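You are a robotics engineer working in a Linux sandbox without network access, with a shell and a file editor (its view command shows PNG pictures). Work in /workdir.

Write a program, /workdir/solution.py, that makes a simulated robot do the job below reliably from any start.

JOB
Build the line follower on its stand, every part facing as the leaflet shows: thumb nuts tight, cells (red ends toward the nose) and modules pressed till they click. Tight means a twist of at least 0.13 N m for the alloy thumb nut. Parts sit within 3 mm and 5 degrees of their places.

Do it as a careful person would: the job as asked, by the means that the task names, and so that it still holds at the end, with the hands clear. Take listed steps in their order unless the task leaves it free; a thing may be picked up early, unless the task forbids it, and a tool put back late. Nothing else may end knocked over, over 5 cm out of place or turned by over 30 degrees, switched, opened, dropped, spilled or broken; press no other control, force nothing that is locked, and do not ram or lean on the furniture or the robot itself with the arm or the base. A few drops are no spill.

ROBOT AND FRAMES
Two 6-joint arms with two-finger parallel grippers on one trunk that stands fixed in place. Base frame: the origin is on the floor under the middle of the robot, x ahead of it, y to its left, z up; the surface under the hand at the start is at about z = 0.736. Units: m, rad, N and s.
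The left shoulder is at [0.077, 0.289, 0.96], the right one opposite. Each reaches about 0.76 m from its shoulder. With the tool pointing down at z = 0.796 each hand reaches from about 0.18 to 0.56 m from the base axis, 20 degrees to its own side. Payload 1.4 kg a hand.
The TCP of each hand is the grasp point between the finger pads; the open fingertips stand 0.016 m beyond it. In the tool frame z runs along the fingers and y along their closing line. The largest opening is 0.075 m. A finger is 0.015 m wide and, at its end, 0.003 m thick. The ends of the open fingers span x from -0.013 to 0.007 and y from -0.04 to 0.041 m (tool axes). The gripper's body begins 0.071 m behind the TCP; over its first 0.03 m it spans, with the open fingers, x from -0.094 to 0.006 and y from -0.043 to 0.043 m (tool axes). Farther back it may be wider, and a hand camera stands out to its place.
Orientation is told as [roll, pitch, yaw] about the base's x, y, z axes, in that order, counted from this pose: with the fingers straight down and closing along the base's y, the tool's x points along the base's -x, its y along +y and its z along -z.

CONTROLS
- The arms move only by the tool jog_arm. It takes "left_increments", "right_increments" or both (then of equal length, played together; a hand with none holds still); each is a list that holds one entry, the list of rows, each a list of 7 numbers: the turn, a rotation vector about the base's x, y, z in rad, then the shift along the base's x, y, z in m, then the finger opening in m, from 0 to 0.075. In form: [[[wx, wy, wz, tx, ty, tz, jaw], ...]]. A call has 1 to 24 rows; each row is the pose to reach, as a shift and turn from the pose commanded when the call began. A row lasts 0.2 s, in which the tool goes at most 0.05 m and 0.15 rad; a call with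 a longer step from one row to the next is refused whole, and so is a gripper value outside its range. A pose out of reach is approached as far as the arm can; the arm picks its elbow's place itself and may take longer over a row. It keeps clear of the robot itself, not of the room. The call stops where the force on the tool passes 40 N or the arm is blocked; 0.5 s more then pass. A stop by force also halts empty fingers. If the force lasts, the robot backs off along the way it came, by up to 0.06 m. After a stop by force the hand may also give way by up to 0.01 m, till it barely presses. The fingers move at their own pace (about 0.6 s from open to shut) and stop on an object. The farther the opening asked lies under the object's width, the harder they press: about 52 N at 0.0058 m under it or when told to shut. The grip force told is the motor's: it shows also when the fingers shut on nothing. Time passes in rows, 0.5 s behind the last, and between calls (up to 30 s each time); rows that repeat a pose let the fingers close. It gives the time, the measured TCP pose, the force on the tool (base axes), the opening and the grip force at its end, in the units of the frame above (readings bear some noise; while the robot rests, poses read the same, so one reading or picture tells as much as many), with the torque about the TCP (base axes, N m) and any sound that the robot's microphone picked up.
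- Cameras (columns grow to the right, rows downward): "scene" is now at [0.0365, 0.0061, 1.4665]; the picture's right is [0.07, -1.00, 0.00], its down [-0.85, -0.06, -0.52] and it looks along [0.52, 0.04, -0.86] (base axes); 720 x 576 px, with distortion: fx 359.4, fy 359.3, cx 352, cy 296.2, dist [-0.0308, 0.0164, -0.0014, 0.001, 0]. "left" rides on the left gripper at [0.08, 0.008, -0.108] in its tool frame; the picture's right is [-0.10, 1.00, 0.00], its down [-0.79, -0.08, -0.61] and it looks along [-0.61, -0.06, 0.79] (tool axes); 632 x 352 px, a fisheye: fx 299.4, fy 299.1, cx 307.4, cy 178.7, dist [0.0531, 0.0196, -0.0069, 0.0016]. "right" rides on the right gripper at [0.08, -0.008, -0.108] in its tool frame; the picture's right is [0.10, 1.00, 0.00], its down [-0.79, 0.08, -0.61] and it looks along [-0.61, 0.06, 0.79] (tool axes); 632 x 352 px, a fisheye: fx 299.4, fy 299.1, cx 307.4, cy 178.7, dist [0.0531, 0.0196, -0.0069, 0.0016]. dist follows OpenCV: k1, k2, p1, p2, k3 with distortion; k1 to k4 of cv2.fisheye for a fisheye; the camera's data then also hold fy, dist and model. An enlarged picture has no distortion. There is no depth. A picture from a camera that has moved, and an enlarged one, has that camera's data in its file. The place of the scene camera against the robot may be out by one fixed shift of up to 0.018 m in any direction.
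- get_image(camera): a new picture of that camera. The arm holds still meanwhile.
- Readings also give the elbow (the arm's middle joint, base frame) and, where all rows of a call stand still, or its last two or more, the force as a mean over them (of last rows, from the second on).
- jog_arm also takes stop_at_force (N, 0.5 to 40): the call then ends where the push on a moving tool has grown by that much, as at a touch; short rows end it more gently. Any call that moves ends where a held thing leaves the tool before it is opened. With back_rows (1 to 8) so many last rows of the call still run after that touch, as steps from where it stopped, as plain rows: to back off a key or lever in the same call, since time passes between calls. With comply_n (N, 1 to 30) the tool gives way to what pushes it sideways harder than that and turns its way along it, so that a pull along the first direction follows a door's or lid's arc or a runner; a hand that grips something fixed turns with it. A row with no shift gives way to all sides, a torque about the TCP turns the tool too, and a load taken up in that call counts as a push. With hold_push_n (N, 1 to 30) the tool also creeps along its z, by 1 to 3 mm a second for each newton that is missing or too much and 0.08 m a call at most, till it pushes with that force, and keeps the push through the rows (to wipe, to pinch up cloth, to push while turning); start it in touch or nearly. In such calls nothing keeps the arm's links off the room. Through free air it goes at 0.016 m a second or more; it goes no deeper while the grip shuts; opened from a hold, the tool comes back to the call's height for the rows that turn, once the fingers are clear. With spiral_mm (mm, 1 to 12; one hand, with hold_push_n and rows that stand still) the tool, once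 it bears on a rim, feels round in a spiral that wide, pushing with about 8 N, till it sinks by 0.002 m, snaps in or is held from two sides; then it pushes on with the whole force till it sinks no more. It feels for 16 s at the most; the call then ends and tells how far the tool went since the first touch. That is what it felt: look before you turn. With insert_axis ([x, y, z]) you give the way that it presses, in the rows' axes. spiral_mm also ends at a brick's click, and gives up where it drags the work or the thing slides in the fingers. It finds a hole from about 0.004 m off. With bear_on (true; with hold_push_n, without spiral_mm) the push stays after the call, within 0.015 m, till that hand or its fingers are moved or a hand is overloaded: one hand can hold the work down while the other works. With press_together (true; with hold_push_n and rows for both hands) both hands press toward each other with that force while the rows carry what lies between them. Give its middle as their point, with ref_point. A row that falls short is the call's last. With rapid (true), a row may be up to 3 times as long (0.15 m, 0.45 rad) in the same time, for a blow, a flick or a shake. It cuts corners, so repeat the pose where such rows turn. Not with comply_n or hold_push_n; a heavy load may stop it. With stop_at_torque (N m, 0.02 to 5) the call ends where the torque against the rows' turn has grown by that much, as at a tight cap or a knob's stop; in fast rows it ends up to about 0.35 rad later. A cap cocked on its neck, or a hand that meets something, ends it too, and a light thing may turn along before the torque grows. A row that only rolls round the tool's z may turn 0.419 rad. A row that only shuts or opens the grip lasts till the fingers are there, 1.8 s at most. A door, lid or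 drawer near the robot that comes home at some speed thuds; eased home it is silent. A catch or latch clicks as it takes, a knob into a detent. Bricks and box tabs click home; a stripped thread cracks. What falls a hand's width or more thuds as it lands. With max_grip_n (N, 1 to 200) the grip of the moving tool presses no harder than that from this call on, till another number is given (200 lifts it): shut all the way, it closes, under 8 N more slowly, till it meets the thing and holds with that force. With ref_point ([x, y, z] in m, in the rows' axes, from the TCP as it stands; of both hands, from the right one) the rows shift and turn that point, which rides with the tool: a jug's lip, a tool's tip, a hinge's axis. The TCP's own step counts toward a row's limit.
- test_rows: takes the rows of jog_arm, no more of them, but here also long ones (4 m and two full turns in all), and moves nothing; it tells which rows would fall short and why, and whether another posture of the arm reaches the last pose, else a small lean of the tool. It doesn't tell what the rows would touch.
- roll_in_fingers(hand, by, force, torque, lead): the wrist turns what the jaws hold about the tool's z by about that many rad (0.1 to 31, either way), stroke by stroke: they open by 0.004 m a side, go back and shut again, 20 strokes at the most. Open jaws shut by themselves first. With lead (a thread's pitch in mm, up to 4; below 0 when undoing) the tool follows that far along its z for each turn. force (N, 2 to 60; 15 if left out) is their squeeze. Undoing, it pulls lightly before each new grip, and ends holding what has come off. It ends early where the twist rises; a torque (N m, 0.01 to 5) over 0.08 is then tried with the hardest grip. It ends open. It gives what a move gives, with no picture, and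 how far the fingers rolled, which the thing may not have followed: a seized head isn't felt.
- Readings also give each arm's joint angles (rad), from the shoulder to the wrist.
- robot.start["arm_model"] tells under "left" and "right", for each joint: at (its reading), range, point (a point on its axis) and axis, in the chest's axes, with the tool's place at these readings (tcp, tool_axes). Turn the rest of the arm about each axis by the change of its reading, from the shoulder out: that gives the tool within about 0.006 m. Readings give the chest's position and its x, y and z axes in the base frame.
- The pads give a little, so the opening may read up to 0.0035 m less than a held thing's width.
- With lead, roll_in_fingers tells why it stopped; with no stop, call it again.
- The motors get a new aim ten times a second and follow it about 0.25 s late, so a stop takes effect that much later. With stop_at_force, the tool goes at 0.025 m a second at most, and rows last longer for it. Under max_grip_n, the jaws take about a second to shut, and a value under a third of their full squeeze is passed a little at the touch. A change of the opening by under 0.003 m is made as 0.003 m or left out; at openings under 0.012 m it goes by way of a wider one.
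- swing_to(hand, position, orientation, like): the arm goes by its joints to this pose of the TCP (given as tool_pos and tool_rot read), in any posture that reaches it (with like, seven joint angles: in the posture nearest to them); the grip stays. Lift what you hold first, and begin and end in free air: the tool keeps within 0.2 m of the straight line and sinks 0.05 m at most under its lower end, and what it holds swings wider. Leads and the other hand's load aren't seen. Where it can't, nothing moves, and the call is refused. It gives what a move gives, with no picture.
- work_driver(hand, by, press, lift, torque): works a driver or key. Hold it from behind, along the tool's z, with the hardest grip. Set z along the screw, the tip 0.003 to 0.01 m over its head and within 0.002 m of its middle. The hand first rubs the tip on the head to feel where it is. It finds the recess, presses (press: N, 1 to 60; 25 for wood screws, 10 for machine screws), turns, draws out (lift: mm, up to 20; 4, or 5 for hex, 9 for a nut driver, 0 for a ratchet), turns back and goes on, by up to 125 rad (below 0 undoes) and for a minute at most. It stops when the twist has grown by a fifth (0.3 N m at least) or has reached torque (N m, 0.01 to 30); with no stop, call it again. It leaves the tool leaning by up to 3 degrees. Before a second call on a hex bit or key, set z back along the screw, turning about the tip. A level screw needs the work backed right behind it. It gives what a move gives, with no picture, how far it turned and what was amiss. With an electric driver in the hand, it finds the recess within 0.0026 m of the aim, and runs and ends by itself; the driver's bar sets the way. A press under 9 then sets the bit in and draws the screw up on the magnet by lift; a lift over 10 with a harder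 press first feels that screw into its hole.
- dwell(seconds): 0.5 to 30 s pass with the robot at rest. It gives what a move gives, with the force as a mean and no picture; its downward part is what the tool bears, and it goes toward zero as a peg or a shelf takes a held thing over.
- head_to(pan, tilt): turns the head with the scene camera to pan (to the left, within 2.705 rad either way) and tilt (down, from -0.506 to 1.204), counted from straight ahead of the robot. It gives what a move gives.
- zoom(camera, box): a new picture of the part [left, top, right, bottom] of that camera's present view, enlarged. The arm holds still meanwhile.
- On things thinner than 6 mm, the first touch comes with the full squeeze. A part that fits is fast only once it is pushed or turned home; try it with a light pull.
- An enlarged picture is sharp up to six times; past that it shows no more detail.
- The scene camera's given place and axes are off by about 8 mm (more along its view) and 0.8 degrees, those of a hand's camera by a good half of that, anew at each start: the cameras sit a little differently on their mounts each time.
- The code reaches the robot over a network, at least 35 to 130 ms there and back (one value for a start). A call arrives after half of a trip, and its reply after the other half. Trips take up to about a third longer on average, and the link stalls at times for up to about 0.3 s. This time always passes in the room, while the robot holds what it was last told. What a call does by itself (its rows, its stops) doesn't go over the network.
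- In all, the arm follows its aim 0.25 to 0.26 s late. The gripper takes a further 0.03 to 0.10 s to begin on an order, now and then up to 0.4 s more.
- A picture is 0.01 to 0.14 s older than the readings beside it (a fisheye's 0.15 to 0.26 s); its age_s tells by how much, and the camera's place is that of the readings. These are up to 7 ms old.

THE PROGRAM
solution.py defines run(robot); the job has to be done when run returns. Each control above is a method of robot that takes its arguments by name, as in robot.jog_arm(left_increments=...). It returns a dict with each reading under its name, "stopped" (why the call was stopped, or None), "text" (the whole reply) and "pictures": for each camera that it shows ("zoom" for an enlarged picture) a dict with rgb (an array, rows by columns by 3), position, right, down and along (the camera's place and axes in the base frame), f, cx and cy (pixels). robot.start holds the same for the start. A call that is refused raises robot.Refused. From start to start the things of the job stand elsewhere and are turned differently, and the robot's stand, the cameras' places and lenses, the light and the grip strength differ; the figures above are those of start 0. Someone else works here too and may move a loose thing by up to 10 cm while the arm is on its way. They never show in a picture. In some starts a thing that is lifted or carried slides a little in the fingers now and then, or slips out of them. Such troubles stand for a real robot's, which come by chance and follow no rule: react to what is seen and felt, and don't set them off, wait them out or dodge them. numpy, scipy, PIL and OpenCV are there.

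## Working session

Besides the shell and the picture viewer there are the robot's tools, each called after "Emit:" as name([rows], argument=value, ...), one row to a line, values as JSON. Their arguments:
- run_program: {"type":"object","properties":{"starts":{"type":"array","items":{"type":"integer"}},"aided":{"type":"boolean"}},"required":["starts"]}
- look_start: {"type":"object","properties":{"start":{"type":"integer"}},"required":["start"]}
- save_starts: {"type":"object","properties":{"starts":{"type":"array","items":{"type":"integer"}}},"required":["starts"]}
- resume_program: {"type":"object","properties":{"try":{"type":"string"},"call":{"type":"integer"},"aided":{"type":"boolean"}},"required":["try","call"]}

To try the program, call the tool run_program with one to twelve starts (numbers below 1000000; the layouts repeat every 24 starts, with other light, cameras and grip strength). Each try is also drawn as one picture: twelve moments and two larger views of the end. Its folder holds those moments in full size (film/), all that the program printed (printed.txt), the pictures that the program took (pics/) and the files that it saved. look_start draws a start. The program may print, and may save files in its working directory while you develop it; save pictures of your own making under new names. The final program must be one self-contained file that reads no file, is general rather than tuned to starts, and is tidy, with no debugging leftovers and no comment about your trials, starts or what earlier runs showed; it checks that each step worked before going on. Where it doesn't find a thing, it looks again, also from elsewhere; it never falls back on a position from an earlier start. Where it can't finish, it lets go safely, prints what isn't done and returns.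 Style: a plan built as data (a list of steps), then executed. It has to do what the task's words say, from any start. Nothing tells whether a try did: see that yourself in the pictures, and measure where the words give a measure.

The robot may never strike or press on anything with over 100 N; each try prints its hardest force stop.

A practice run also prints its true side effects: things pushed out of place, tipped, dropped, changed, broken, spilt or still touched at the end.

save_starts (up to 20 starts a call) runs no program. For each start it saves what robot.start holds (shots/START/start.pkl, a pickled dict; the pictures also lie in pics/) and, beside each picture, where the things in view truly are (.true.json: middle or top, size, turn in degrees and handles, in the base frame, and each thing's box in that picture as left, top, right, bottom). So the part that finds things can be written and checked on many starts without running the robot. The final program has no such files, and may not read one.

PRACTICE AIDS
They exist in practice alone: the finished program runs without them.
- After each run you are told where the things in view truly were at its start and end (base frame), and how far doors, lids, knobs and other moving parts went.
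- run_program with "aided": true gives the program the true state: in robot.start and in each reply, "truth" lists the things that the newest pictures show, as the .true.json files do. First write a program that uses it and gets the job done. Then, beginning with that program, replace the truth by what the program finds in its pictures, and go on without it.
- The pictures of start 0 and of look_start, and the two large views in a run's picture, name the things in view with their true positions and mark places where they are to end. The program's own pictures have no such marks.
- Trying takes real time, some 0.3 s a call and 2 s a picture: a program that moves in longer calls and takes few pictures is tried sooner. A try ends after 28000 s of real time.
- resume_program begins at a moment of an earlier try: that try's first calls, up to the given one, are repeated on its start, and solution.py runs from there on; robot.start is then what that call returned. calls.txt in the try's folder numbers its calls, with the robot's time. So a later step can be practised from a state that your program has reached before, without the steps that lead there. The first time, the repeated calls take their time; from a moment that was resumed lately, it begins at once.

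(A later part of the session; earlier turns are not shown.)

```bash
cd /workdir; cat dev/build.py
```

```text
import sys,glob,base64,zlib,os,re
s='\n\n'.join(open(f).read().rstrip()+'\n' for f in sorted(glob.glob('/workdir/dev/src/*.py')))
args=sys.argv[1:]
if args:
    s=s.replace('\ndef run(robot):','\ndef real_run(robot):')
    s+=open('/workdir/dev/harness.py').read();first=0;blob=None
    for a in args:
        if a.endswith('.pkl'):
            first=int(re.search(r'cp_(\d+)_',a).group(1));blob=base64.b64encode(zlib.compress(open(a,'rb').read())).decode();print('resume',a.split('/')[-2],first)
        else: s+='\n'+open('/workdir/dev/'+a).read()
    s+=f'\nFIRST_CALL={first}\nBLOB={blob!r}\n'
if not args: s=''.join(l for l in s.splitlines(True) if not l.rstrip().endswith('#D'))
open('/workdir/solution.py','w').write(s);compile(s,'solution.py','exec')
```

```bash
cd /workdir; cat dev/z8.py; tail -3 solution.py | cut -c1-150; ls runs | tail -12
```

```text
def experiment(robot):
    shop = restore(BLOB)
    for h in shop.hands:
        h.q = h.aim = h.motors = backward(inverse(h.stand) @ read_pose(robot.start, h.hand)); h.take(robot.start); h.jaw = h.gap; h.mishaps = ()
    shop.working = None
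    do_steps(shop, [8], 5)

FIRST_CALL=511
BLOB='eJy0fQk8Vdv7vrlSpCJSSZOEZBbVXvtEEUVJRZN5TMhUZkKEhCRFKglJolJIZ29kHiJTROZ5Skgo/sfZ63S793u/1/19vv3P536uLM953me9+1nvetd2zuHBdKOklY76CGTdZWNvqWOtZ2eK
053_start107
053_start108
053_start109
053_start110
053_start111
054_start102
054_start126
054_start150
055_start102
056_start102
057_start102
058_start102
```

Emit:
resume_program(try="055_start102", call=741, aided=true)

```text
start 102: the program ran to its end; ended at 1715 s after 175 calls; force stops 0; side effects: none; picture: runs/059_start102/film.png
truly, at the start (base frame, m): drive unit middle [0.523, 0.401, 0.782], turned -85.0 degrees; drive unit middle [0.532, 0.301, 0.782], turned -85.0 degrees; clamp bar middle [0.479, 0.474, 0.764], turned -85.0 degrees; upper deck middle [0.621, -0.181, 0.766], turned -85.0 degrees; lithium cell middle [0.402, 0.137, 0.758], turned 81.0 degrees; line sensor middle [0.474, -0.114, 0.756], turned 27.0 degrees; lithium cell middle [0.61, 0.29, 0.758], turned 107.0 degrees; line sensor middle [0.398, -0.135, 0.744], turned -136.0 degrees; alloy thumb nut middle [0.65, -0.039, 0.755], turned -162.0 degrees; alloy thumb nut middle [0.377, -0.009, 0.743], turned -70.0 degrees; alloy thumb nut middle [0.444, -0.034, 0.755], turned -1.0 degrees; controller board middle [0.487, -0.351, 0.756], turned -112.0 degrees; driver module middle [0.534, -0.251, 0.758], turned 23.0 degrees; buzzer module middle [0.521, -0.166, 0.759], turned -117.0 degrees; range sensor middle [0.465, -0.221, 0.757], turned 144.0 degrees; robot chassis middle [0.533, 0.083, 0.787], turned -85.0 degrees
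truly, at the end (base frame, m): drive unit middle [0.584, -0.027, 0.786], turned 94.0 degrees; drive unit middle [0.501, -0.034, 0.785], turned -85.0 degrees; clamp bar middle [0.542, -0.031, 0.801], turned 93.0 degrees; upper deck middle [0.534, 0.072, 0.808], turned -86.0 degrees; line sensor middle [0.474, -0.114, 0.756], turned 27.0 degrees; lithium cell middle [0.517, 0.07, 0.784], turned -86.0 degrees; line sensor middle [0.398, -0.135, 0.744], turned -136.0 degrees; alloy thumb nut middle [0.542, -0.03, 0.81], turned -39.0 degrees; alloy thumb nut middle [0.529, 0.131, 0.812], turned 52.0 degrees; alloy thumb nut middle [0.539, 0.012, 0.812], turned -147.0 degrees; controller board middle [0.487, -0.351, 0.756], turned -112.0 degrees; driver module middle [0.534, -0.251, 0.758], turned 23.0 degrees; buzzer module middle [0.521, -0.165, 0.759], turned -117.0 degrees; range sensor middle [0.465, -0.221, 0.757], turned 144.0 degrees
TROUBLE the fingers have missed the thumb nut
TROUBLE the thumb nut is no longer where it was
calls 686 sim 1715 real 491
```

```bash
cd /workdir/dev; cat K; ./K 059 | cut -c1-170 | head -70
```

```text
#!/bin/bash
# K run [from] [to] : key lines
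./L $1 150 | awk "/STEP ${2:-0}/,/STEP ${3:-99} /" | grep -E "STEP|start|stop |dipped|rubbed|pressed|done|TRUTH|TROUBLE|gripped|put down|slide|found off|SOUND"
```

View /workdir/runs/059_start102/film.png

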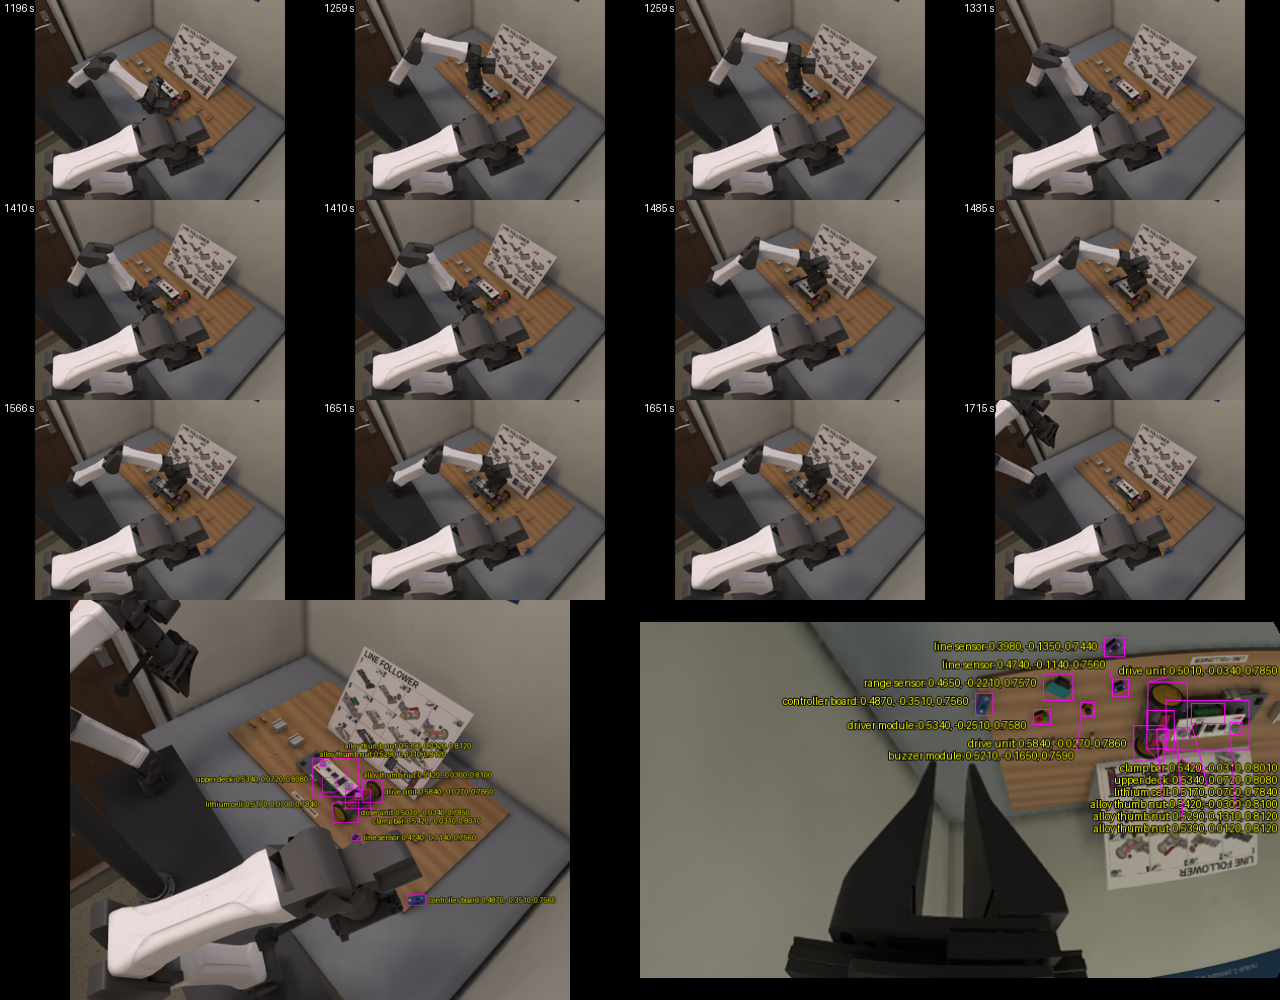

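```bash
cd /workdir/dev; ./L 059 170 | head -90
```

```text
[511 1372s] === STEP 8 rear nut on the deck
[511 1372s] start thumb nut 7.33 left width 17.8 33.8 skew 0.0 along [0.77 0.06 -0.64] tip [1.05 0.28 5.26] 43
[513 1388s] travel left 5 to [154.34 -224.92 32.07] miss [0.24 -0. -0. 0.78 -1.39 -3.44] None
[514 1388s] look 0.97 87 [0. 0. 0. 0. 0. 0.]
[515 1388s] study [165.25 -218.82 -3.33] [('thum', 90, -18, 274, 0.6), ('thum', 90, -18, 274, 0.6), ('thum', 89, -14, 265, 0.48)]
[515 1388s] found off by [-0. 0. 7.28 0.42 -1.25 -0.02]
[516 1391s] at grip [0.22 -0.52 -0.29 2.24 -0.76 0.98]
[517 1392s] nudge [3.88 0. 0. 7.73 0. 0.] [3.27 -0.77 2.09 3.55 0.81 0.] 
[517 1392s] settled [0.05 -0.31 -0.14 0.44 -0.22 0.25] [0.06 -0.5 -0.51]
[518 1394s] gripped 0.0 of 17.8 41.3
[518 1394s] TROUBLE the fingers have missed the thumb nut
[519 1395s] start thumb nut 8.16 left width 17.8 33.8 skew 0.0 along [0.77 -0.01 -0.64] tip [0.94 0.54 5.26] 43
[520 1410s] travel left 6 to [154.52 -214.96 31.17] miss [0.33 0.27 -0.15 0.99 -0.38 -4.33] None
[521 1410s] look 0.98 99 [0. 0. 0. 0. 0. 0.]
[522 1410s] study [165.48 -218.61 -3.35] [('thum', 179, -52, 224, 0.42), ('thum', 0, -59, 223, 0.38), ('thum', 179, -52, 224, 0.42)]
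[523 1410s] study [165.48 -218.61 -3.35] []
[524 1410s] study [183.82 -187.39 -5.] []
[525 1410s] study [307.05 -11.45 7.] [('thum', 179, -71, 239, 0.63), ('thum', 0, -51, 238, 0.43), ('rang', 99, -326, 450, 0.17), ('rang', 4, -595, 510, 0.13)]
[526 1410s] study [154.61 -109.58 7.] [('thum', 0, -37, 261, 0.58), ('thum', 0, -37, 261, 0.58), ('rang', 97, -1689, 987, 0.1), ('rang', 176, -1999, 1512, 0.08)]
[526 1410s] TROUBLE the thumb nut is no longer where it was
[528 1428s] travel left 17 to [-286.76 -281.8 332.03] miss [-0.16 -0.11 0.03 0.05 0.18 -0.62] None
[530 1432s] travel right 9 to [233.88 -196.97 158.95] miss [-0.69 0.22 -0.15 -1.46 -1.57 -2.77] None
[531 1432s] look 0.76 618 [0.09 0.03 0.02 -0.45 0.42 0.25]
[532 1432s] study [165.48 -218.61 -3.35] []
[533 1432s] study [190.09 -211.15 -5.] [('thum', 0, 560, 259, 0.94), ('thum', 0, 560, 259, 0.94), ('thum', 0, 560, 259, 0.94), ('thum', 179, 553, 257, 0.91)]
[533 1432s] start thumb nut 5.08 left width 17.8 33.8 skew 0.0 along [0.34 -0.36 -0.87] tip [2.38 -2.38 3.67] 1
[534 1438s] travel right 9 to [405.85 -340.54 335.51] miss [0.21 -0.56 0.35 -0.16 -3.1 2.52] None
[536 1444s] travel left 19 to [184.38 -210.91 28.37] miss [-0.71 0.72 -0.04 -2.87 -2.73 -7.3] None
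[537 1444s] look 0.9 74 [0.04 0.08 -0.12 0.42 -1.93 -0.32]
[538 1444s] study [190.44 -211.54 -5.86] [('thum', 0, 495, 247, 0.9), ('thum', 0, 495, 247, 0.9), ('thum', 0, 495, 247, 0.9), ('thum', 0, 495, 247, 0.9)]
[538 1444s] found off by [-0. 0. 1.28 0.97 1.26 0.]
[539 1446s] at grip [0.19 -0.25 0.02 1.25 0.58 1.28]
[540 1448s] nudge [-1.64 0. 0. 5.87 -8.85 0.] [-5.53 -0.35 -1.9 2.91 -1.4 0.] 
[541 1449s] nudge [2.66 0. 0. 5.77 -11.85 0.] [1.29 -0.68 1.78 -1.02 -12.14 0.] 
[542 1450s] nudge [1.33 0. 0. 4.56 0. 0.] [1.3 -0.33 -0.07 4.97 0. 0.] 
[542 1450s] settled [0.57 0.49 -0.12 0.15 -0.11 0.26] [0.82 -0.97 0.09]
[543 1452s] gripped 16.5 of 17.8 55.8
[545 1453s] look 0.98 34 [0.01 -0.02 0.01 0.03 1.01 0.37]
[545 1453s] held 0.89 [0.02 -0.72 0. 2.12 0.09 0.13]
[545 1453s] stop 2.45 True [72. 0. 63.] tilt 0.0 along [0.48 -0.13 -0.87] 33.8
[546 1457s] travel left 12 to [61.68 5.08 97.7] miss [-0.06 0.19 0.33 -4.1 3.31 -2.57] None
[547 1457s] look 0.82 586 [-0.05 -0.02 -0.08 -2.39 -1.87 -0.56]
[547 1457s] held 0.97 [0.01 0.08 0. -0.1 0.02 0.]
[549 1459s] look 0.7 692 [0.09 -0.09 0.01 -0.4 -0.16 0.62]
[549 1459s] held 0.88 [-0.01 -0.1 -0. 0.12 -0.03 -0.01]
[549 1459s] line up [-0.37 0.09 -0.28 0.13 -1.31 -0.22] [-0.18 0.04 -0.09 0.28 -2.28 -0.11]
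[550 1461s] nudge [0. 0. 0. 0. 4.19 19.98] [0. -0.29 1.64 0.43 6.71 16.34] 
[550 1461s] lined [-0.29 0.26 0.19 -0.51 0.6 -0.37]
[551 1463s] dipped [-0.03 -0.25 -0.56 -0.25 -0.29 1.54] gate 6.5 [-2.08 -2.27 2.47]
[552 1464s] down [-0.21 -0.2 0.14 -0.74 -1.04 1.63] [1.16 5.73 -0.72]
[554 1468s] look 0.71 693 [0.05 -0.08 0.23 1.91 -0.1 0.21]
[554 1468s] held 0.92 [0. 0.15 0. -0.53 -0. -0.03]
[554 1468s] bedded [-0.04 -0.53 0.02 -0.11 -0.07 1.6] [2.82 6.42 -1.92]
[556 1473s] look 0.7 683 [0.02 -0.01 -0. 0.06 -0.17 -0.37]
[556 1473s] held 0.9 [0. -0.02 -0. -0.02 0. -0.01]
[556 1473s] bedded [0.07 -0.48 -0.33 -0.18 -0.06 1.62] [2.99 3.49 -1.46]
[558 1478s] look 0.7 680 [0.01 -0.02 0.11 -0.05 -0.21 -0.1]
[558 1478s] held 0.9 [-0. 0.01 -0. -0.01 -0. -0.]
[558 1478s] bedded [0.09 -0.52 -0.14 -0.17 -0.09 1.56] [3.91 8.73 -1.09]
[561 1481s] look 0.71 737 [0.02 0.04 0.1 -0.58 -0.7 -0.5]
[561 1481s] located thumb nut 0.97 [0.03 -0.04 -0. -0.32 0.04 0.16]
[561 1481s] spanner left 6 2 pace 1.43 along [0. 0.42 -0.91] tip [0. 1.21 5.05] 29.8
[562 1485s] travel left 11 to [68.92 -5.13 97.53] miss [0.08 0.18 -0.38 -0.3 -0.32 -1.82] None
[563 1485s] look 0.69 598 [-0.02 -0.2 -0.23 0.27 1.29 0.34]
[563 1485s] located thumb nut 0.93 [0.02 0.15 -0.1 -0.22 0.19 -0.03]
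[566 1491s] nudge [0. -6.59 0. 0. -2.25 -2.29] [0. 1.1 -8.04 7.06 -1.42 -0.14] BLOCKED
[567 1493s] stroke [-0.56 -1.18 -3.44] -0.01 5.03 4.8 gap 16.8 27.8 twist 0.11 [-0.14 -0.27 -0.11 -1.12 -2.95]
[569 1497s] nudge [-1.5 -5.86 0. 0. 0. 1.06] [0. 0.9 -3.17 3.01 -1.38 0.77] 
[570 1498s] nudge [-1.94 -5.26 0. 0. 0. 0.] [0. -5.35 -0.44 -0.73 0. 0.] 
[571 1501s] stroke [-1.19 -0.15 -3.03] -0.02 5.03 4.63 gap 16.2 16.6 twist 0.09 [-0.26 -0.39 1.22 -0.44 -0.84]
[573 1505s] nudge [0. -9.06 0. 0. -5.67 -4.04] [0. -17.8 15.33 -7.02 -1.95 0.] 
[574 1507s] stroke [-0.37 -1.94 -4.75] -0.02 5.03 4.46 gap 16.8 27.3 twist 0.09 [-0.46 0.13 -0.94 -0.84 -0.56]
[576 1511s] nudge [0. -6.86 0. 0. 0. 14.65] [0. -1.96 -5.32 4. -0.68 19.17] 
[577 1513s] stroke [0.75 -0.23 -3.87] 0.04 5.05 4.3 gap 16.8 27.5 twist 0.07 [-0.29 -0.29 0.97 -0.67 -2.47]
[579 1517s] nudge [0. -7.17 0. 0. 0. 0.] [0. -6.71 -1.94 3.3 -0.58 0.02] 
[580 1519s] stroke [-0.74 -1.28 -3.68] -0.03 5.03 4.13 gap 16.2 16.5 twist 0.06 [-0.37 -0.06 -0.02 -1.25 -1.11]
[582 1523s] nudge [0. -6.94 0. 0. -1.16 -6.85] [0. 0.04 -5.01 5.06 -1.32 -8.14] 
[583 1524s] nudge [0. -3.73 0. -4.77 0. 2.99] [0. -0.01 -0.26 0.2 0. 6.72] 
[584 1526s] stroke [-1.25 -1.53 -3.48] -0.03 5.02 3.96 gap 16.8 27.5 twist 0.05 [-0.29 0.03 -0.29 -0.93 -3.05]
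[586 1530s] nudge [0. -6.19 0. 0. 0. 0.] [0. -1.36 -2.85 2.38 -0.8 -0.36] 
[587 1533s] stroke [-0.46 -0.43 -3.3] -0.02 5.03 3.79 gap 16.8 27.3 twist 0.07 [-0.31 -0.17 0.66 -0.86 -2.84]
[589 1537s] nudge [0. -6.59 0. 0. 1.01 8.09] [0. -7.93 -3.85 2.27 0. 6.44] 
[590 1539s] stroke [-0.03 -0.03 -3.64] -0.01 5.04 3.62 gap 16.2 15.8 twist 0.08 [-0.17 -0.77 2.18 -0.33 0.29]
[592 1543s] nudge [0. -6.44 0. 0. 1.58 0.] [0. -3.66 -4.77 4.88 -0.26 0.] 
[593 1545s] stroke [-0.87 -0.5 -3.36] -0.02 5.03 3.45 gap 16.5 26.8 twist 0.07 [-0.35 -0.48 1.06 -0.73 -1.03]
[595 1549s] nudge [0. -6.61 0. 0. 0. -3.61] [0. -9.11 -1.95 2.44 -0.57 -4.57] 
[596 1551s] stroke [-1. -0.64 -3.44] -0.03 5.02 3.29 gap 16.8 27.5 twist 0.06 [-0.33 -0.31 1.04 -0.52 0.64]
[598 1555s] nudge [0. -5.79 0. 0. -2.65 -8.03] [0. -2.65 -4.75 2.98 -3.33 -6.68] 
[599 1557s] stroke [-0.93 -1.63 -2.89] -0.05 5.02 3.12 gap 15.9 19.6 twist 0.06 [-0.4 -0.09 0.37 -0.85 -1.32]
[601 1561s] nudge [0. -7.31 0. -5.57 -4.49 1.35] [0. -1.96 -9.3 2.52 -2.71 0.] 
```

```bash
cd /workdir/dev; python build.py z2.py z3.py; cat z2.py z3.py | head -60
```

```text
def truth_report(shop, true, kinds=None):
    o = []
    for t in REC.truth:
        k = KINDS.get(t['name'], 'other')
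        c = apply(inverse(true), np.array(t['centre'])) / MM
        if (kinds is None or k in kinds) and abs(c[0]) < 150 and abs(c[1]) < 80: o.append(f"{k[:5]} {np.round(c, 1)} y{t['yaw'] - np.degrees(np.arctan2(true[1, 0], true[0, 0])):.0f} t{t.get('tilt')}")
    say('TRUTH', *o)
def do_steps(shop, steps, tries=4):
    globals()['TRIES'] = tries
    fails = 0
    for i in steps:
        step = PLAN[i]; t0 = REC.t; c0 = REC.calls
        say('=== STEP', i, step.name)
        if attempt(shop, partial(carry_out, step=step)):
            print('FAILED at step', i); fails += 1
            if i in (0, 1, 2, 6) or fails > 2 or attempt(shop, recover): break
        if getattr(shop, 'true', None) is not None: truth_report(shop, shop.true, [step.kind, 'chassis'])
        say('done', i, round(REC.t - t0), 's', REC.calls - c0, 'calls')
        checkpoint(f'after{i}', shop)
    attempt(shop, stand_clear)
def begin(robot):
    globals()['TRIES'] = 3
    if BLOB:
        shop = restore(BLOB)
        have = [p.kind for p in shop.parts + shop.lost + [h.held for h in shop.hands if h.held]]
        shop.lost += [Part(k, None) for k in set(LOOSE) for _ in range(LOOSE.count(k) - have.count(k))]
        if any(h.held for h in shop.hands): recover(shop)
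        search(shop)
        return shop
    true = true_board(robot.start['truth']) if any(t['name'] == 'clamp bar' for t in robot.start.get('truth', [])) and any(t['name'] == 'upper deck' for t in robot.start['truth']) else None
    shop = Workshop(robot); shop.true = true
    assert not (attempt(shop, learn_mounts) or attempt(shop, find_parts))
    say('PARTS', *[f'{p.kind[:4]} {np.round(p.middle / MM)}' for p in shop.parts[4:]], 'LOST', *[p.kind for p in shop.lost])
    checkpoint('ready', shop)
    attempt(shop, bring_forward)
    checkpoint('cleared', shop)
    return shop
def experiment(robot):
    shop = begin(robot)
    do_steps(shop, [i for i, step in enumerate(PLAN) if not fitted_in(shop, step)])
```

Emit:
run_program(starts=[7,15,31,39], aided=true)

```text
start 7: the program ran to its end; ended at 1762 s after 1011 calls; force stops 0; side effects: none; picture: runs/060_start7/film.png
truly, at the start (base frame, m): drive unit middle [0.455, 0.394, 0.78], turned -76.0 degrees; drive unit middle [0.478, 0.296, 0.78], turned -76.0 degrees; clamp bar middle [0.4, 0.46, 0.763], turned -77.0 degrees; upper deck middle [0.637, -0.168, 0.764], turned -77.0 degrees; lithium cell middle [0.355, 0.231, 0.757], turned 75.0 degrees; line sensor middle [0.641, 0.039, 0.755], turned -125.0 degrees; lithium cell middle [0.393, 0.268, 0.757], turned -77.0 degrees; line sensor middle [0.334, 0.078, 0.743], turned 69.0 degrees; alloy thumb nut middle [0.549, -0.125, 0.754], turned 1.0 degrees; alloy thumb nut middle [0.598, -0.375, 0.744], turned 79.0 degrees; alloy thumb nut middle [0.402, -0.163, 0.742], turned 131.0 degrees; controller board middle [0.603, -0.29, 0.755], turned -7.0 degrees; driver module middle [0.511, -0.377, 0.745], turned -80.0 degrees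; buzzer module middle [0.464, -0.381, 0.745], turned 148.0 degrees; range sensor middle [0.658, -0.351, 0.744], turned 62.0 degrees; robot chassis middle [0.511, 0.081, 0.785], turned -77.0 degrees
truly, at the end (base frame, m): drive unit middle [0.577, -0.02, 0.784], turned 103.0 degrees; drive unit middle [0.498, -0.039, 0.784], turned -77.0 degrees; clamp bar middle [0.537, -0.03, 0.799], turned 102.0 degrees; upper deck middle [0.515, 0.069, 0.806], turned -77.0 degrees; lithium cell middle [0.497, 0.065, 0.783], turned -77.0 degrees; line sensor middle [0.513, 0.198, 0.781], turned -76.0 degrees; lithium cell middle [0.531, 0.073, 0.783], turned -77.0 degrees; line sensor middle [0.457, 0.185, 0.781], turned 103.0 degrees; alloy thumb nut middle [0.538, -0.03, 0.808], turned 19.0 degrees; alloy thumb nut middle [0.528, 0.011, 0.811], turned 51.0 degrees; alloy thumb nut middle [0.5, 0.127, 0.811], turned -136.0 degrees; controller board middle [0.521, 0.041, 0.814], turned -77.0 degrees; driver module middle [0.514, 0.071, 0.816], turned -77.0 degrees; buzzer module middle [0.507, 0.099, 0.816], turned -77.0 degrees; range sensor middle [0.493, 0.156, 0.79], turned -76.0 degrees
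TROUBLE the clamp bar does not go into its seat
TROUBLE the thumb nut is no longer where it was
calls 1011 sim 1762 real 2058

start 15: the program ran to its end; ended at 1832 s after 981 calls; force stops 0; side effects: none; picture: runs/060_start15/film.png
truly, at the start (base frame, m): drive unit middle [0.491, 0.499, 0.782], turned -78.0 degrees; drive unit middle [0.511, 0.401, 0.782], turned -78.0 degrees; clamp bar middle [0.439, 0.567, 0.765], turned -79.0 degrees; upper deck middle [0.654, -0.068, 0.766], turned -79.0 degrees; lithium cell middle [0.357, 0.483, 0.759], turned -9.0 degrees; line sensor middle [0.535, 0.001, 0.757], turned -174.0 degrees; lithium cell middle [0.426, 0.376, 0.759], turned -79.0 degrees; line sensor middle [0.482, -0.147, 0.757], turned -15.0 degrees; alloy thumb nut middle [0.635, 0.154, 0.756], turned -15.0 degrees; alloy thumb nut middle [0.374, -0.043, 0.744], turned -6.0 degrees; alloy thumb nut middle [0.496, -0.276, 0.746], turned -7.0 degrees; controller board middle [0.632, -0.287, 0.745], turned -133.0 degrees; driver module middle [0.697, -0.238, 0.747], turned 9.0 degrees; buzzer module middle [0.743, -0.08, 0.759], turned -48.0 degrees; range sensor middle [0.431, -0.01, 0.751], turned -170.0 degrees; robot chassis middle [0.537, 0.185, 0.787], turned -79.0 degrees
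truly, at the end (base frame, m): drive unit middle [0.599, 0.082, 0.786], turned 101.0 degrees; drive unit middle [0.519, 0.066, 0.786], turned -79.0 degrees; clamp bar middle [0.558, 0.074, 0.801], turned -80.0 degrees; upper deck middle [0.54, 0.174, 0.808], turned -79.0 degrees; lithium cell middle [0.556, 0.177, 0.785], turned -79.0 degrees; line sensor middle [0.543, 0.303, 0.783], turned 102.0 degrees; lithium cell middle [0.522, 0.17, 0.785], turned -79.0 degrees; line sensor middle [0.486, 0.292, 0.783], turned 102.0 degrees; alloy thumb nut middle [0.528, 0.232, 0.813], turned -29.0 degrees; alloy thumb nut middle [0.559, 0.074, 0.81], turned 6.0 degrees; alloy thumb nut middle [0.551, 0.115, 0.813], turned -40.0 degrees; controller board middle [0.545, 0.145, 0.816], turned -79.0 degrees; driver module middle [0.539, 0.176, 0.818], turned -79.0 degrees; buzzer module middle [0.534, 0.204, 0.818], turned -81.0 degrees; range sensor middle [0.522, 0.262, 0.792], turned -79.0 degrees
TROUBLE the fingers do not get round the deck
TROUBLE the buzzer is no longer where it was
TROUBLE the fingers do not get round the controller
TROUBLE the range sensor is no longer where it was
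TROUBLE the range sensor is no longer where it was
calls 981 sim 1832 real 2151

start 31: the program ran to its end; ended at 1574 s after 891 calls; force stops 0; side effects: none; picture: runs/060_start31/film.png
truly, at the start (base frame, m): drive unit middle [0.455, 0.393, 0.78], turned -76.0 degrees; drive unit middle [0.478, 0.296, 0.78], turned -76.0 degrees; clamp bar middle [0.4, 0.46, 0.763], turned -77.0 degrees; upper deck middle [0.637, -0.168, 0.764], turned -77.0 degrees; lithium cell middle [0.355, 0.231, 0.757], turned 75.0 degrees; line sensor middle [0.641, 0.039, 0.755], turned -125.0 degrees; lithium cell middle [0.393, 0.268, 0.757], turned -77.0 degrees; line sensor middle [0.334, 0.078, 0.743], turned 69.0 degrees; alloy thumb nut middle [0.549, -0.125, 0.754], turned 1.0 degrees; alloy thumb nut middle [0.598, -0.375, 0.744], turned 79.0 degrees; alloy thumb nut middle [0.402, -0.163, 0.742], turned 131.0 degrees; controller board middle [0.603, -0.29, 0.755], turned -7.0 degrees; driver module middle [0.511, -0.378, 0.745], turned -80.0 degrees; buzzer module middle [0.464, -0.382, 0.745], turned 148.0 degrees; range sensor middle [0.658, -0.351, 0.744], turned 62.0 degrees; robot chassis middle [0.511, 0.081, 0.785], turned -77.0 degrees
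truly, at the end (base frame, m): drive unit middle [0.576, -0.02, 0.784], turned 103.0 degrees; drive unit middle [0.497, -0.039, 0.784], turned -76.0 degrees; clamp bar middle [0.537, -0.03, 0.799], turned -77.0 degrees; upper deck middle [0.513, 0.068, 0.806], turned -76.0 degrees; lithium cell middle [0.496, 0.065, 0.783], turned -77.0 degrees; line sensor middle [0.512, 0.198, 0.781], turned -78.0 degrees; lithium cell middle [0.53, 0.073, 0.783], turned -77.0 degrees; line sensor middle [0.456, 0.185, 0.781], turned 104.0 degrees; alloy thumb nut middle [0.537, -0.03, 0.808], turned -154.0 degrees; alloy thumb nut middle [0.527, 0.01, 0.811], turned 10.0 degrees; alloy thumb nut middle [0.499, 0.127, 0.811], turned -26.0 degrees; controller board middle [0.52, 0.04, 0.814], turned -76.0 degrees; driver module middle [0.513, 0.07, 0.816], turned -76.0 degrees; buzzer module middle [0.506, 0.098, 0.816], turned -77.0 degrees; range sensor middle [0.492, 0.156, 0.79], turned -76.0 degrees
calls 891 sim 1574 real 1805

start 39: the program ran to its end; ended at 1488 s after 812 calls; force stops 0; side effects: none; picture: runs/060_start39/film.png
truly, at the start (base frame, m): drive unit middle [0.491, 0.499, 0.782], turned -78.0 degrees; drive unit middle [0.511, 0.401, 0.782], turned -78.0 degrees; clamp bar middle [0.439, 0.567, 0.765], turned -79.0 degrees; upper deck middle [0.654, -0.068, 0.766], turned -79.0 degrees; lithium cell middle [0.357, 0.483, 0.759], turned -9.0 degrees; line sensor middle [0.535, 0.001, 0.757], turned -174.0 degrees; lithium cell middle [0.426, 0.376, 0.759], turned -79.0 degrees; line sensor middle [0.482, -0.147, 0.757], turned -15.0 degrees; alloy thumb nut middle [0.635, 0.154, 0.756], turned -15.0 degrees; alloy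 thumb nut middle [0.374, -0.043, 0.744], turned -6.0 degrees; alloy thumb nut middle [0.496, -0.276, 0.746], turned -7.0 degrees; controller board middle [0.632, -0.287, 0.745], turned -133.0 degrees; driver module middle [0.697, -0.238, 0.747], turned 9.0 degrees; buzzer module middle [0.743, -0.08, 0.759], turned -48.0 degrees; range sensor middle [0.431, -0.01, 0.751], turned -170.0 degrees; robot chassis middle [0.537, 0.185, 0.787], turned -79.0 degrees
truly, at the end (base frame, m): drive unit middle [0.598, 0.082, 0.786], turned 102.0 degrees; drive unit middle [0.518, 0.066, 0.786], turned -79.0 degrees; clamp bar middle [0.558, 0.074, 0.801], turned -78.0 degrees; upper deck middle [0.539, 0.174, 0.808], turned -79.0 degrees; lithium cell middle [0.521, 0.17, 0.785], turned -79.0 degrees; line sensor middle [0.542, 0.303, 0.783], turned 102.0 degrees; lithium cell middle [0.556, 0.177, 0.785], turned -80.0 degrees; line sensor middle [0.485, 0.291, 0.783], turned -79.0 degrees; alloy thumb nut middle [0.527, 0.232, 0.813], turned 104.0 degrees; alloy thumb nut middle [0.559, 0.074, 0.81], turned 3.0 degrees; alloy thumb nut middle [0.55, 0.115, 0.813], turned -52.0 degrees; controller board middle [0.544, 0.145, 0.816], turned -79.0 degrees; driver module middle [0.539, 0.176, 0.818], turned -79.0 degrees; buzzer module middle [0.533, 0.204, 0.818], turned 101.0 degrees; range sensor middle [0.521, 0.262, 0.792], turned -79.0 degrees
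TROUBLE the thumb nut is no longer where it was
calls 812 sim 1488 real 1749
```

```bash
cd /workdir; for s in 7 15 31 39; do echo == $s; grep -hE "STEP|start thumb|put down|TROUBLE|stop .*False" runs/060_start$s/log.txt | cut -c1-130 | head -40; done | head -150
```

```text
== 7
[49 112s] stop 6.27 False [  50.   -210.     -4.95] tilt 0.0 along [-0.66  0.38 -0.65] 40.0
[52 119s]   put down [ 0.39  0.17  0.09 -0.83  0.91  0.36] [-0.11  0.01  2.7 ]
[54 121s] === STEP 0 near drive unit
[83 160s] === STEP 1 far drive unit
[127 227s] === STEP 2 clamp bar
[292 464s] TROUBLE the clamp bar does not go into its seat
[292 464s] stop 9.25 False [ -20.   -240.     -8.62] tilt 0.01 along [ 0.21 -0.13 -0.97] 34.0
[295 473s]   put down [ 0.15 -0.3   0.2  -0.19  1.55 -0.11] [1.54 0.4  3.51]
[325 515s] === STEP 3 nut on the clamp bar
[325 515s] start thumb nut 3.57 right width 17.8 33.8 skew 0.0 along [-0.34 -0.   -0.94] tip [-2.65  0.    3.14] 1
[427 725s] === STEP 4 far cell
[461 773s] === STEP 5 near cell
[490 816s] === STEP 6 upper deck
[518 856s] === STEP 7 front nut on the deck
[518 856s] start thumb nut 17.83 right width 17.8 33.8 skew 0.0 along [ 0.5  -0.01 -0.87] tip [ 2.12 -0.    9.17] 43
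[529 882s] stop 15.07 False [  20.02 -189.97   -2.22] tilt 101.9 along [-0.75 -0.01 -0.66] 33.8
[532 888s]   put down [ 0.45  0.18  0.12 -0.78  0.81  0.19] [-0.29 -0.37  3.8 ]
[534 891s] start thumb nut 7.46 left width 17.8 33.8 skew 0.0 along [ 0.77 -0.   -0.64] tip [1.05 0.28 5.26] 43
[542 900s] TROUBLE the thumb nut is no longer where it was
[546 907s] start thumb nut 10.58 right width 17.8 33.8 skew 0.0 along [-0.64 -0.13 -0.76] tip [ 0.99 -0.27  5.44] 43
[551 928s] start thumb nut 10.28 right width 17.8 33.8 skew 0.0 along [-0.63 -0.16 -0.76] tip [ 0.99 -0.27  5.44] 43
[554 932s] start thumb nut 7.93 left width 17.8 33.8 skew 0.0 along [ 0.75  0.17 -0.64] tip [ 1.05 -0.28  5.26] 43
[564 948s] stop 7.07 False [  19.83 -189.83   -4.97] tilt 12.0 along [-0.32  0.33 -0.89] 33.8
[567 955s]   put down [-0.1   0.53  0.18 -2.33 -0.01  0.72] [-3.32 -1.41  3.17]
[569 957s] start thumb nut 1.23 left width 17.8 33.8 skew 0.0 along [ 0. -0. -1.] tip [ 0.97 -0.26  2.5 ] 43
[642 1104s] === STEP 8 rear nut on the deck
[642 1104s] start thumb nut 13.45 right width 17.8 33.8 skew 0.0 along [ 0.25  0.26 -0.93] tip [ 0.   -2.69  9.92] 43
[653 1132s] stop 11.59 False [  20.   -190.     -3.28] tilt 90.0 along [-0.35 -0.11 -0.93] 33.8
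[656 1139s]   put down [-0.39 -0.31  0.13  0.63 -1.09  0.56] [ 1.37 -0.76  3.4 ]
[658 1141s] start thumb nut 7.42 left width 17.8 33.8 skew 0.0 along [ 0.66  0.4  -0.64] tip [ 0.28 -1.05  5.26] 43
[668 1157s] stop 10.1 False [  20.2  -190.12   -4.97] tilt 12.0 along [ 0.4  -0.23 -0.88] 33.8
[671 1164s]   put down [-0.71  0.17 -0.14 -0.8  -3.11  1.89] [-2.16 -2.13  4.46]
[673 1167s] start thumb nut 4.23 left width 17.8 33.8 skew 0.0 along [ 0.43 -0.25 -0.87] tip [ 0.29 -1.08  5.07] 43
[779 1371s] === STEP 9 buzzer
[789 1394s] stop 5.97 False [-150.  -210.    -2.9] tilt 0.0 along [-0.13 -0.07 -0.99] 32.0
[792 1403s]   put down [-0.24  0.1   0.11 -1.06 -1.51 -0.35] [ 2.34 -2.82  2.97]
[819 1443s] === STEP 10 driver
[830 1469s] stop 8.68 False [ 170. -210.   -3.] tilt 0.0 along [-0.09 -0.15 -0.99] 44.0
[833 1476s]   put down [ 0.61 -0.01  0.13 -0.58  1.35  1.21] [ 0.18 -5.1   3.04]
[859 1516s] === STEP 11 controller
== 15
[39 104s] start thumb nut 6.28 left width 17.8 33.8 skew 0.0 along [ 0.25  0.43 -0.87] tip [0.82 1.42 5.17] 1
[48 119s] stop 6.76 False [  20.   -200.     -5.98] tilt 0.0 along [ 0.25  0.44 -0.86] 33.8
[51 137s]   put down [-0.08 -0.02  0.02  0.35 -0.51  0.31] [-0.05 -1.33  3.09]
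[53 140s] === STEP 0 near drive unit
[86 182s] === STEP 1 far drive unit
[128 240s] === STEP 2 clamp bar
[170 300s] === STEP 3 nut on the clamp bar
[170 300s] start thumb nut 3.31 left width 17.8 33.8 skew 0.0 along [ 0.17 -0.3  -0.94] tip [ 1.32 -2.29  3.14] 1
[300 549s] === STEP 4 far cell
[375 668s] === STEP 5 near cell
[424 742s] === STEP 6 upper deck
[432 758s] TROUBLE the fingers do not get round the deck
[444 773s] stop 9.44 False [ -80.   -220.     -7.49] tilt 0.0 along [-0.57  0.33 -0.76] 59.0
[447 781s]   put down [ 0.32  0.38 -0.08 -1.82  0.8   1.96] [ 4.97 -4.47  1.31]
[476 821s] === STEP 7 front nut on the deck
[476 821s] start thumb nut 1.22 left width 17.8 33.8 skew 0.0 along [ 0. -0. -1.] tip [ 0.  -1.   2.5] 1
[569 1034s] === STEP 8 rear nut on the deck
[569 1034s] start thumb nut 11.66 right width 17.8 33.8 skew 0.0 along [-0.43  0.27 -0.86] tip [ 0.43 -1.61  5.38] 43
[579 1060s] stop 9.17 False [  19.88 -199.8    -4.97] tilt 12.0 along [-0.38  0.65 -0.66] 33.8
[582 1068s]   put down [ 0.44  0.84 -0.06 -2.74  2.53  2.96] [ 0.78 -1.27  1.09]
[584 1071s] start thumb nut 2.61 left width 17.8 33.8 skew 0.0 along [ 0.09 -0.33 -0.94] tip [0.   2.65 3.14] 43
[681 1286s] === STEP 9 buzzer
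[703 1337s] stop 7.3 False [  20.  -210.    -2.9] tilt 0.0 along [-0.67  0.39 -0.63] 32.0
[706 1345s]   put down [ 0.11  0.48  0.29 -1.6  -0.65  1.28] [ 0.85 -1.33  3.89]
[716 1356s] TROUBLE the buzzer is no longer where it was
[744 1396s] === STEP 10 driver
[754 1422s] stop 5.98 False [  20. -210.   -3.] tilt 0.0 along [-0.55  0.3  -0.78] 23.0
[757 1429s]   put down [-0.2  -0.24 -0.06  0.74 -0.63  1.36] [-0.34 -0.69  2.49]
[786 1478s] === STEP 11 controller
[794 1496s] TROUBLE the fingers do not get round the controller
[806 1515s] stop 8.45 False [  20.  -190.    -5.2] tilt 0.0 along [-0.44  0.24 -0.86] 62.0
[809 1523s]   put down [ 0.06  0.15  0.09 -0.73  0.28 -0.64] [ 2.72 -3.39  3.17]
[837 1568s] === STEP 12 range sensor
[843 1584s] TROUBLE the range sensor is no longer where it was
[852 1605s] TROUBLE the range sensor is no longer where it was
[867 1642s] stop 11.18 False [-150.  -220.    -3.9] tilt 90.0 along [ 0.01 -0.   -1.  ] 61.0
[870 1649s]   put down [-0.04  0.09 -0.32  0.5  -1.21 -0.47] [1.21 0.43 3.01]
[883 1667s] stop 5.73 False [-150.   -220.      3.45] tilt 0.0 along [-0.66  0.38 -0.65] 61.0
[886 1675s]   put down [ 0.01 -0.13 -0.24  1.3   0.42 -0.09] [-0.33 -1.19  2.48]
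[912 1712s] === STEP 13 far line sensor
== 31
[59 139s] stop 6.27 False [  50.   -210.     -4.95] tilt 0.0 along [-0.66  0.38 -0.65] 40.0
[62 146s]   put down [ 0.15 -0.11 -0.14  0.23  0.41  0.68] [1.58 0.62 3.81]
[64 148s] === STEP 0 near drive unit
[92 184s] === STEP 1 far drive unit
[117 217s] === STEP 2 clamp bar
[164 282s] === STEP 3 nut on the clamp bar
[164 282s] start thumb nut 3.86 right width 17.8 33.8 skew 0.0 along [ 0.17  0.3  -0.94] tip [0.39 0.67 2.46] 1
[265 483s] === STEP 4 far cell
[297 528s] === STEP 5 near cell
[318 558s] === STEP 6 upper deck
[344 595s] === STEP 7 front nut on the deck
[344 595s] start thumb nut 17.82 right width 17.8 33.8 skew 0.0 along [ 0.5  -0.01 -0.87] tip [-2.12  0.    9.17] 43
[355 621s] stop 14.98 False [  20.02 -189.97   -2.22] tilt 101.9 along [-0.75 -0.01 -0.66] 33.8
[358 627s]   put down [ 0.23  0.24  0.09 -1.47  1.01 -0.15] [ 0.28 -0.1   3.7 ]
[360 629s] start thumb nut 7.46 left width 17.8 33.8 skew 0.0 along [ 0.77 -0.   -0.64] tip [-1.05 -0.28  5.26] 43
[370 645s] stop 7.06 False [  20.   -190.23   -4.97] tilt 12.0 along [-0.   -0.45 -0.89] 33.8
[373 651s]   put down [-0.19  0.36  0.18 -1.19  0.56  1.7 ] [-5.31 -5.19  2.12]
[375 654s] start thumb nut 1.23 left width 17.8 33.8 skew 0.0 along [-0.  0. -1.] tip [-0.97 -0.26  2.5 ] 43
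[475 841s] === STEP 8 rear nut on the deck
[475 841s] start thumb nut 13.46 right width 17.8 33.8 skew 0.0 along [ 0.25  0.26 -0.93] tip [ 0.   -2.69  9.92] 43
[487 870s] stop 11.78 False [  20.   -190.     -3.28] tilt 90.0 along [-0.35 -0.17 -0.92] 33.8
[490 877s]   put down [-0.33 -0.28  0.07  1.03  0.1  -0.31] [-0.23  0.32  3.2 ]
[492 879s] start thumb nut 7.52 left width 17.8 33.8 skew 0.0 along [ 0.77  0.02 -0.64] tip [-0.   -1.09  5.26] 43
[501 893s] stop 10.2 False [  20.   -190.23   -4.97] tilt 12.0 along [-0.   -0.46 -0.89] 33.8
[504 900s]   put down [ 0.01 -0.7   0.21  2.66  0.62  2.46] [-0.2   0.42  2.81]
[506 902s] start thumb nut 4.34 left width 17.8 33.8 skew 0.0 along [ 0.13 -0.48 -0.87] tip [ 0.29 -1.08  5.07] 43
[665 1204s] === STEP 9 buzzer
[675 1227s] stop 5.92 False [ -10.  -240.    -2.9] tilt 0.0 along [-0.   -0.15 -0.99] 32.0
[678 1234s]   put down [ 0.01  0.22 -0.02 -0.06  0.35 -0.1 ] [ 3.2  -2.54  3.08]
[709 1276s] === STEP 10 driver
[721 1303s] stop 8.68 False [ 170. -210.   -3.] tilt 0.0 along [-0.17 -0.   -0.98] 44.0
[724 1309s]   put down [-0.35  0.12  0.    0.11 -2.41  0.11] [ 0.74 -3.41  3.76]
[751 1350s] === STEP 11 controller
[764 1372s] stop 9.73 False [ -30.  -250.    -5.2] tilt 0.0 along [-0.3  -0.17 -0.94] 62.0
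[767 1379s]   put down [-0.29 -0.07 -0.03  0.49  0.45  0.13] [ 1.58 -1.15  3.69]
[794 1420s] === STEP 12 range sensor
[805 1445s] stop 12.98 False [ 170.  -220.    -3.9] tilt 90.0 along [-0.    0.5  -0.87] 46.9
[808 1452s]   put down [ 0.17  0.19 -0.05  0.17  1.06  1.25] [1.44 0.42 4.11]
[817 1464s] stop 6.75 False [ -30.   -250.      3.45] tilt 0.0 along [-0.77 -0.   -0.64] 61.0
[820 1472s]   put down [ 0.29  0.27  0.06 -1.02  1.08  0.49] [ 0.73 -0.42  2.8 ]
== 39
[36 99s] start thumb nut 6.41 left width 17.8 33.8 skew 0.0 along [ 0.12  0.49 -0.87] tip [0.42 1.58 2.67] 1
[41 104s] TROUBLE the thumb nut is no longer where it was
[41 104s] start thumb nut inf left width 17.8 0.0 skew -40.0 along [-0. -0. -1.] tip [ 0. -1.  5.] 43
[49 144s] start thumb nut 7.02 left width 17.8 33.8 skew 8.0 along [ 0.37  0.43 -0.82] tip [-0.38 -0.38  4.02] 43
[52 148s] start thumb nut 8.25 left width 17.8 33.8 skew -24.0 along [ 0.57  0.52 -0.64] tip [2.25 2.25 6.02] 43
[61 159s] stop 7.94 False [  20.   -200.     -5.98] tilt 0.0 along [-0.19  0.72 -0.66] 33.8
[64 166s]   put down [ 0.26 -0.43  0.17  0.51  1.31  1.11] [-3.56 -1.45  3.48]
[66 169s] === STEP 0 near drive unit
[94 202s] === STEP 1 far drive unit
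[118 232s] === STEP 2 clamp bar
[145 266s] === STEP 3 nut on the clamp bar
[145 266s] start thumb nut 3.48 left width 17.8 33.8 skew 0.0 along [ 0.09 -0.33 -0.94] tip [ 0.69 -2.56  3.14] 1
[249 488s] === STEP 4 far cell
[302 572s] === STEP 5 near cell
[326 606s] === STEP 6 upper deck
[339 627s] stop 9.41 False [ -80.   -220.     -7.49] tilt 0.0 along [-0.56  0.32 -0.77] 59.0
[342 635s]   put down [ 0.53  0.5  -0.02 -1.68  2.23  2.86] [ 4.78 -4.79  2.59]
[367 668s] === STEP 7 front nut on the deck
[367 668s] start thumb nut 1.22 left width 17.8 33.8 skew 0.0 along [-0. -0. -1.] tip [-0.87 -0.5   2.5 ] 1
[370 673s] start thumb nut 1.21 left width 17.8 33.8 skew 0.0 along [-0.  0. -1.] tip [-0.87 -0.5   2.5 ] 1
[443 822s] === STEP 8 rear nut on the deck
[443 822s] start thumb nut 11.62 right width 17.8 33.8 skew 0.0 along [-0.44  0.27 -0.86] tip [ 0.43 -1.61  5.38] 43
[452 846s] stop 9.13 False [  19.94 -199.77   -4.97] tilt 12.0 along [-0.19  0.72 -0.66] 33.8
[455 855s]   put down [ 0.14  0.05 -0.1  -0.39  0.98 -0.01] [-0.56 -0.74  2.19]
[457 857s] start thumb nut 2.57 left width 17.8 33.8 skew 0.0 along [ 0.09 -0.33 -0.94] tip [-0.69  2.56  3.14] 43
[559 1049s] === STEP 9 buzzer
```

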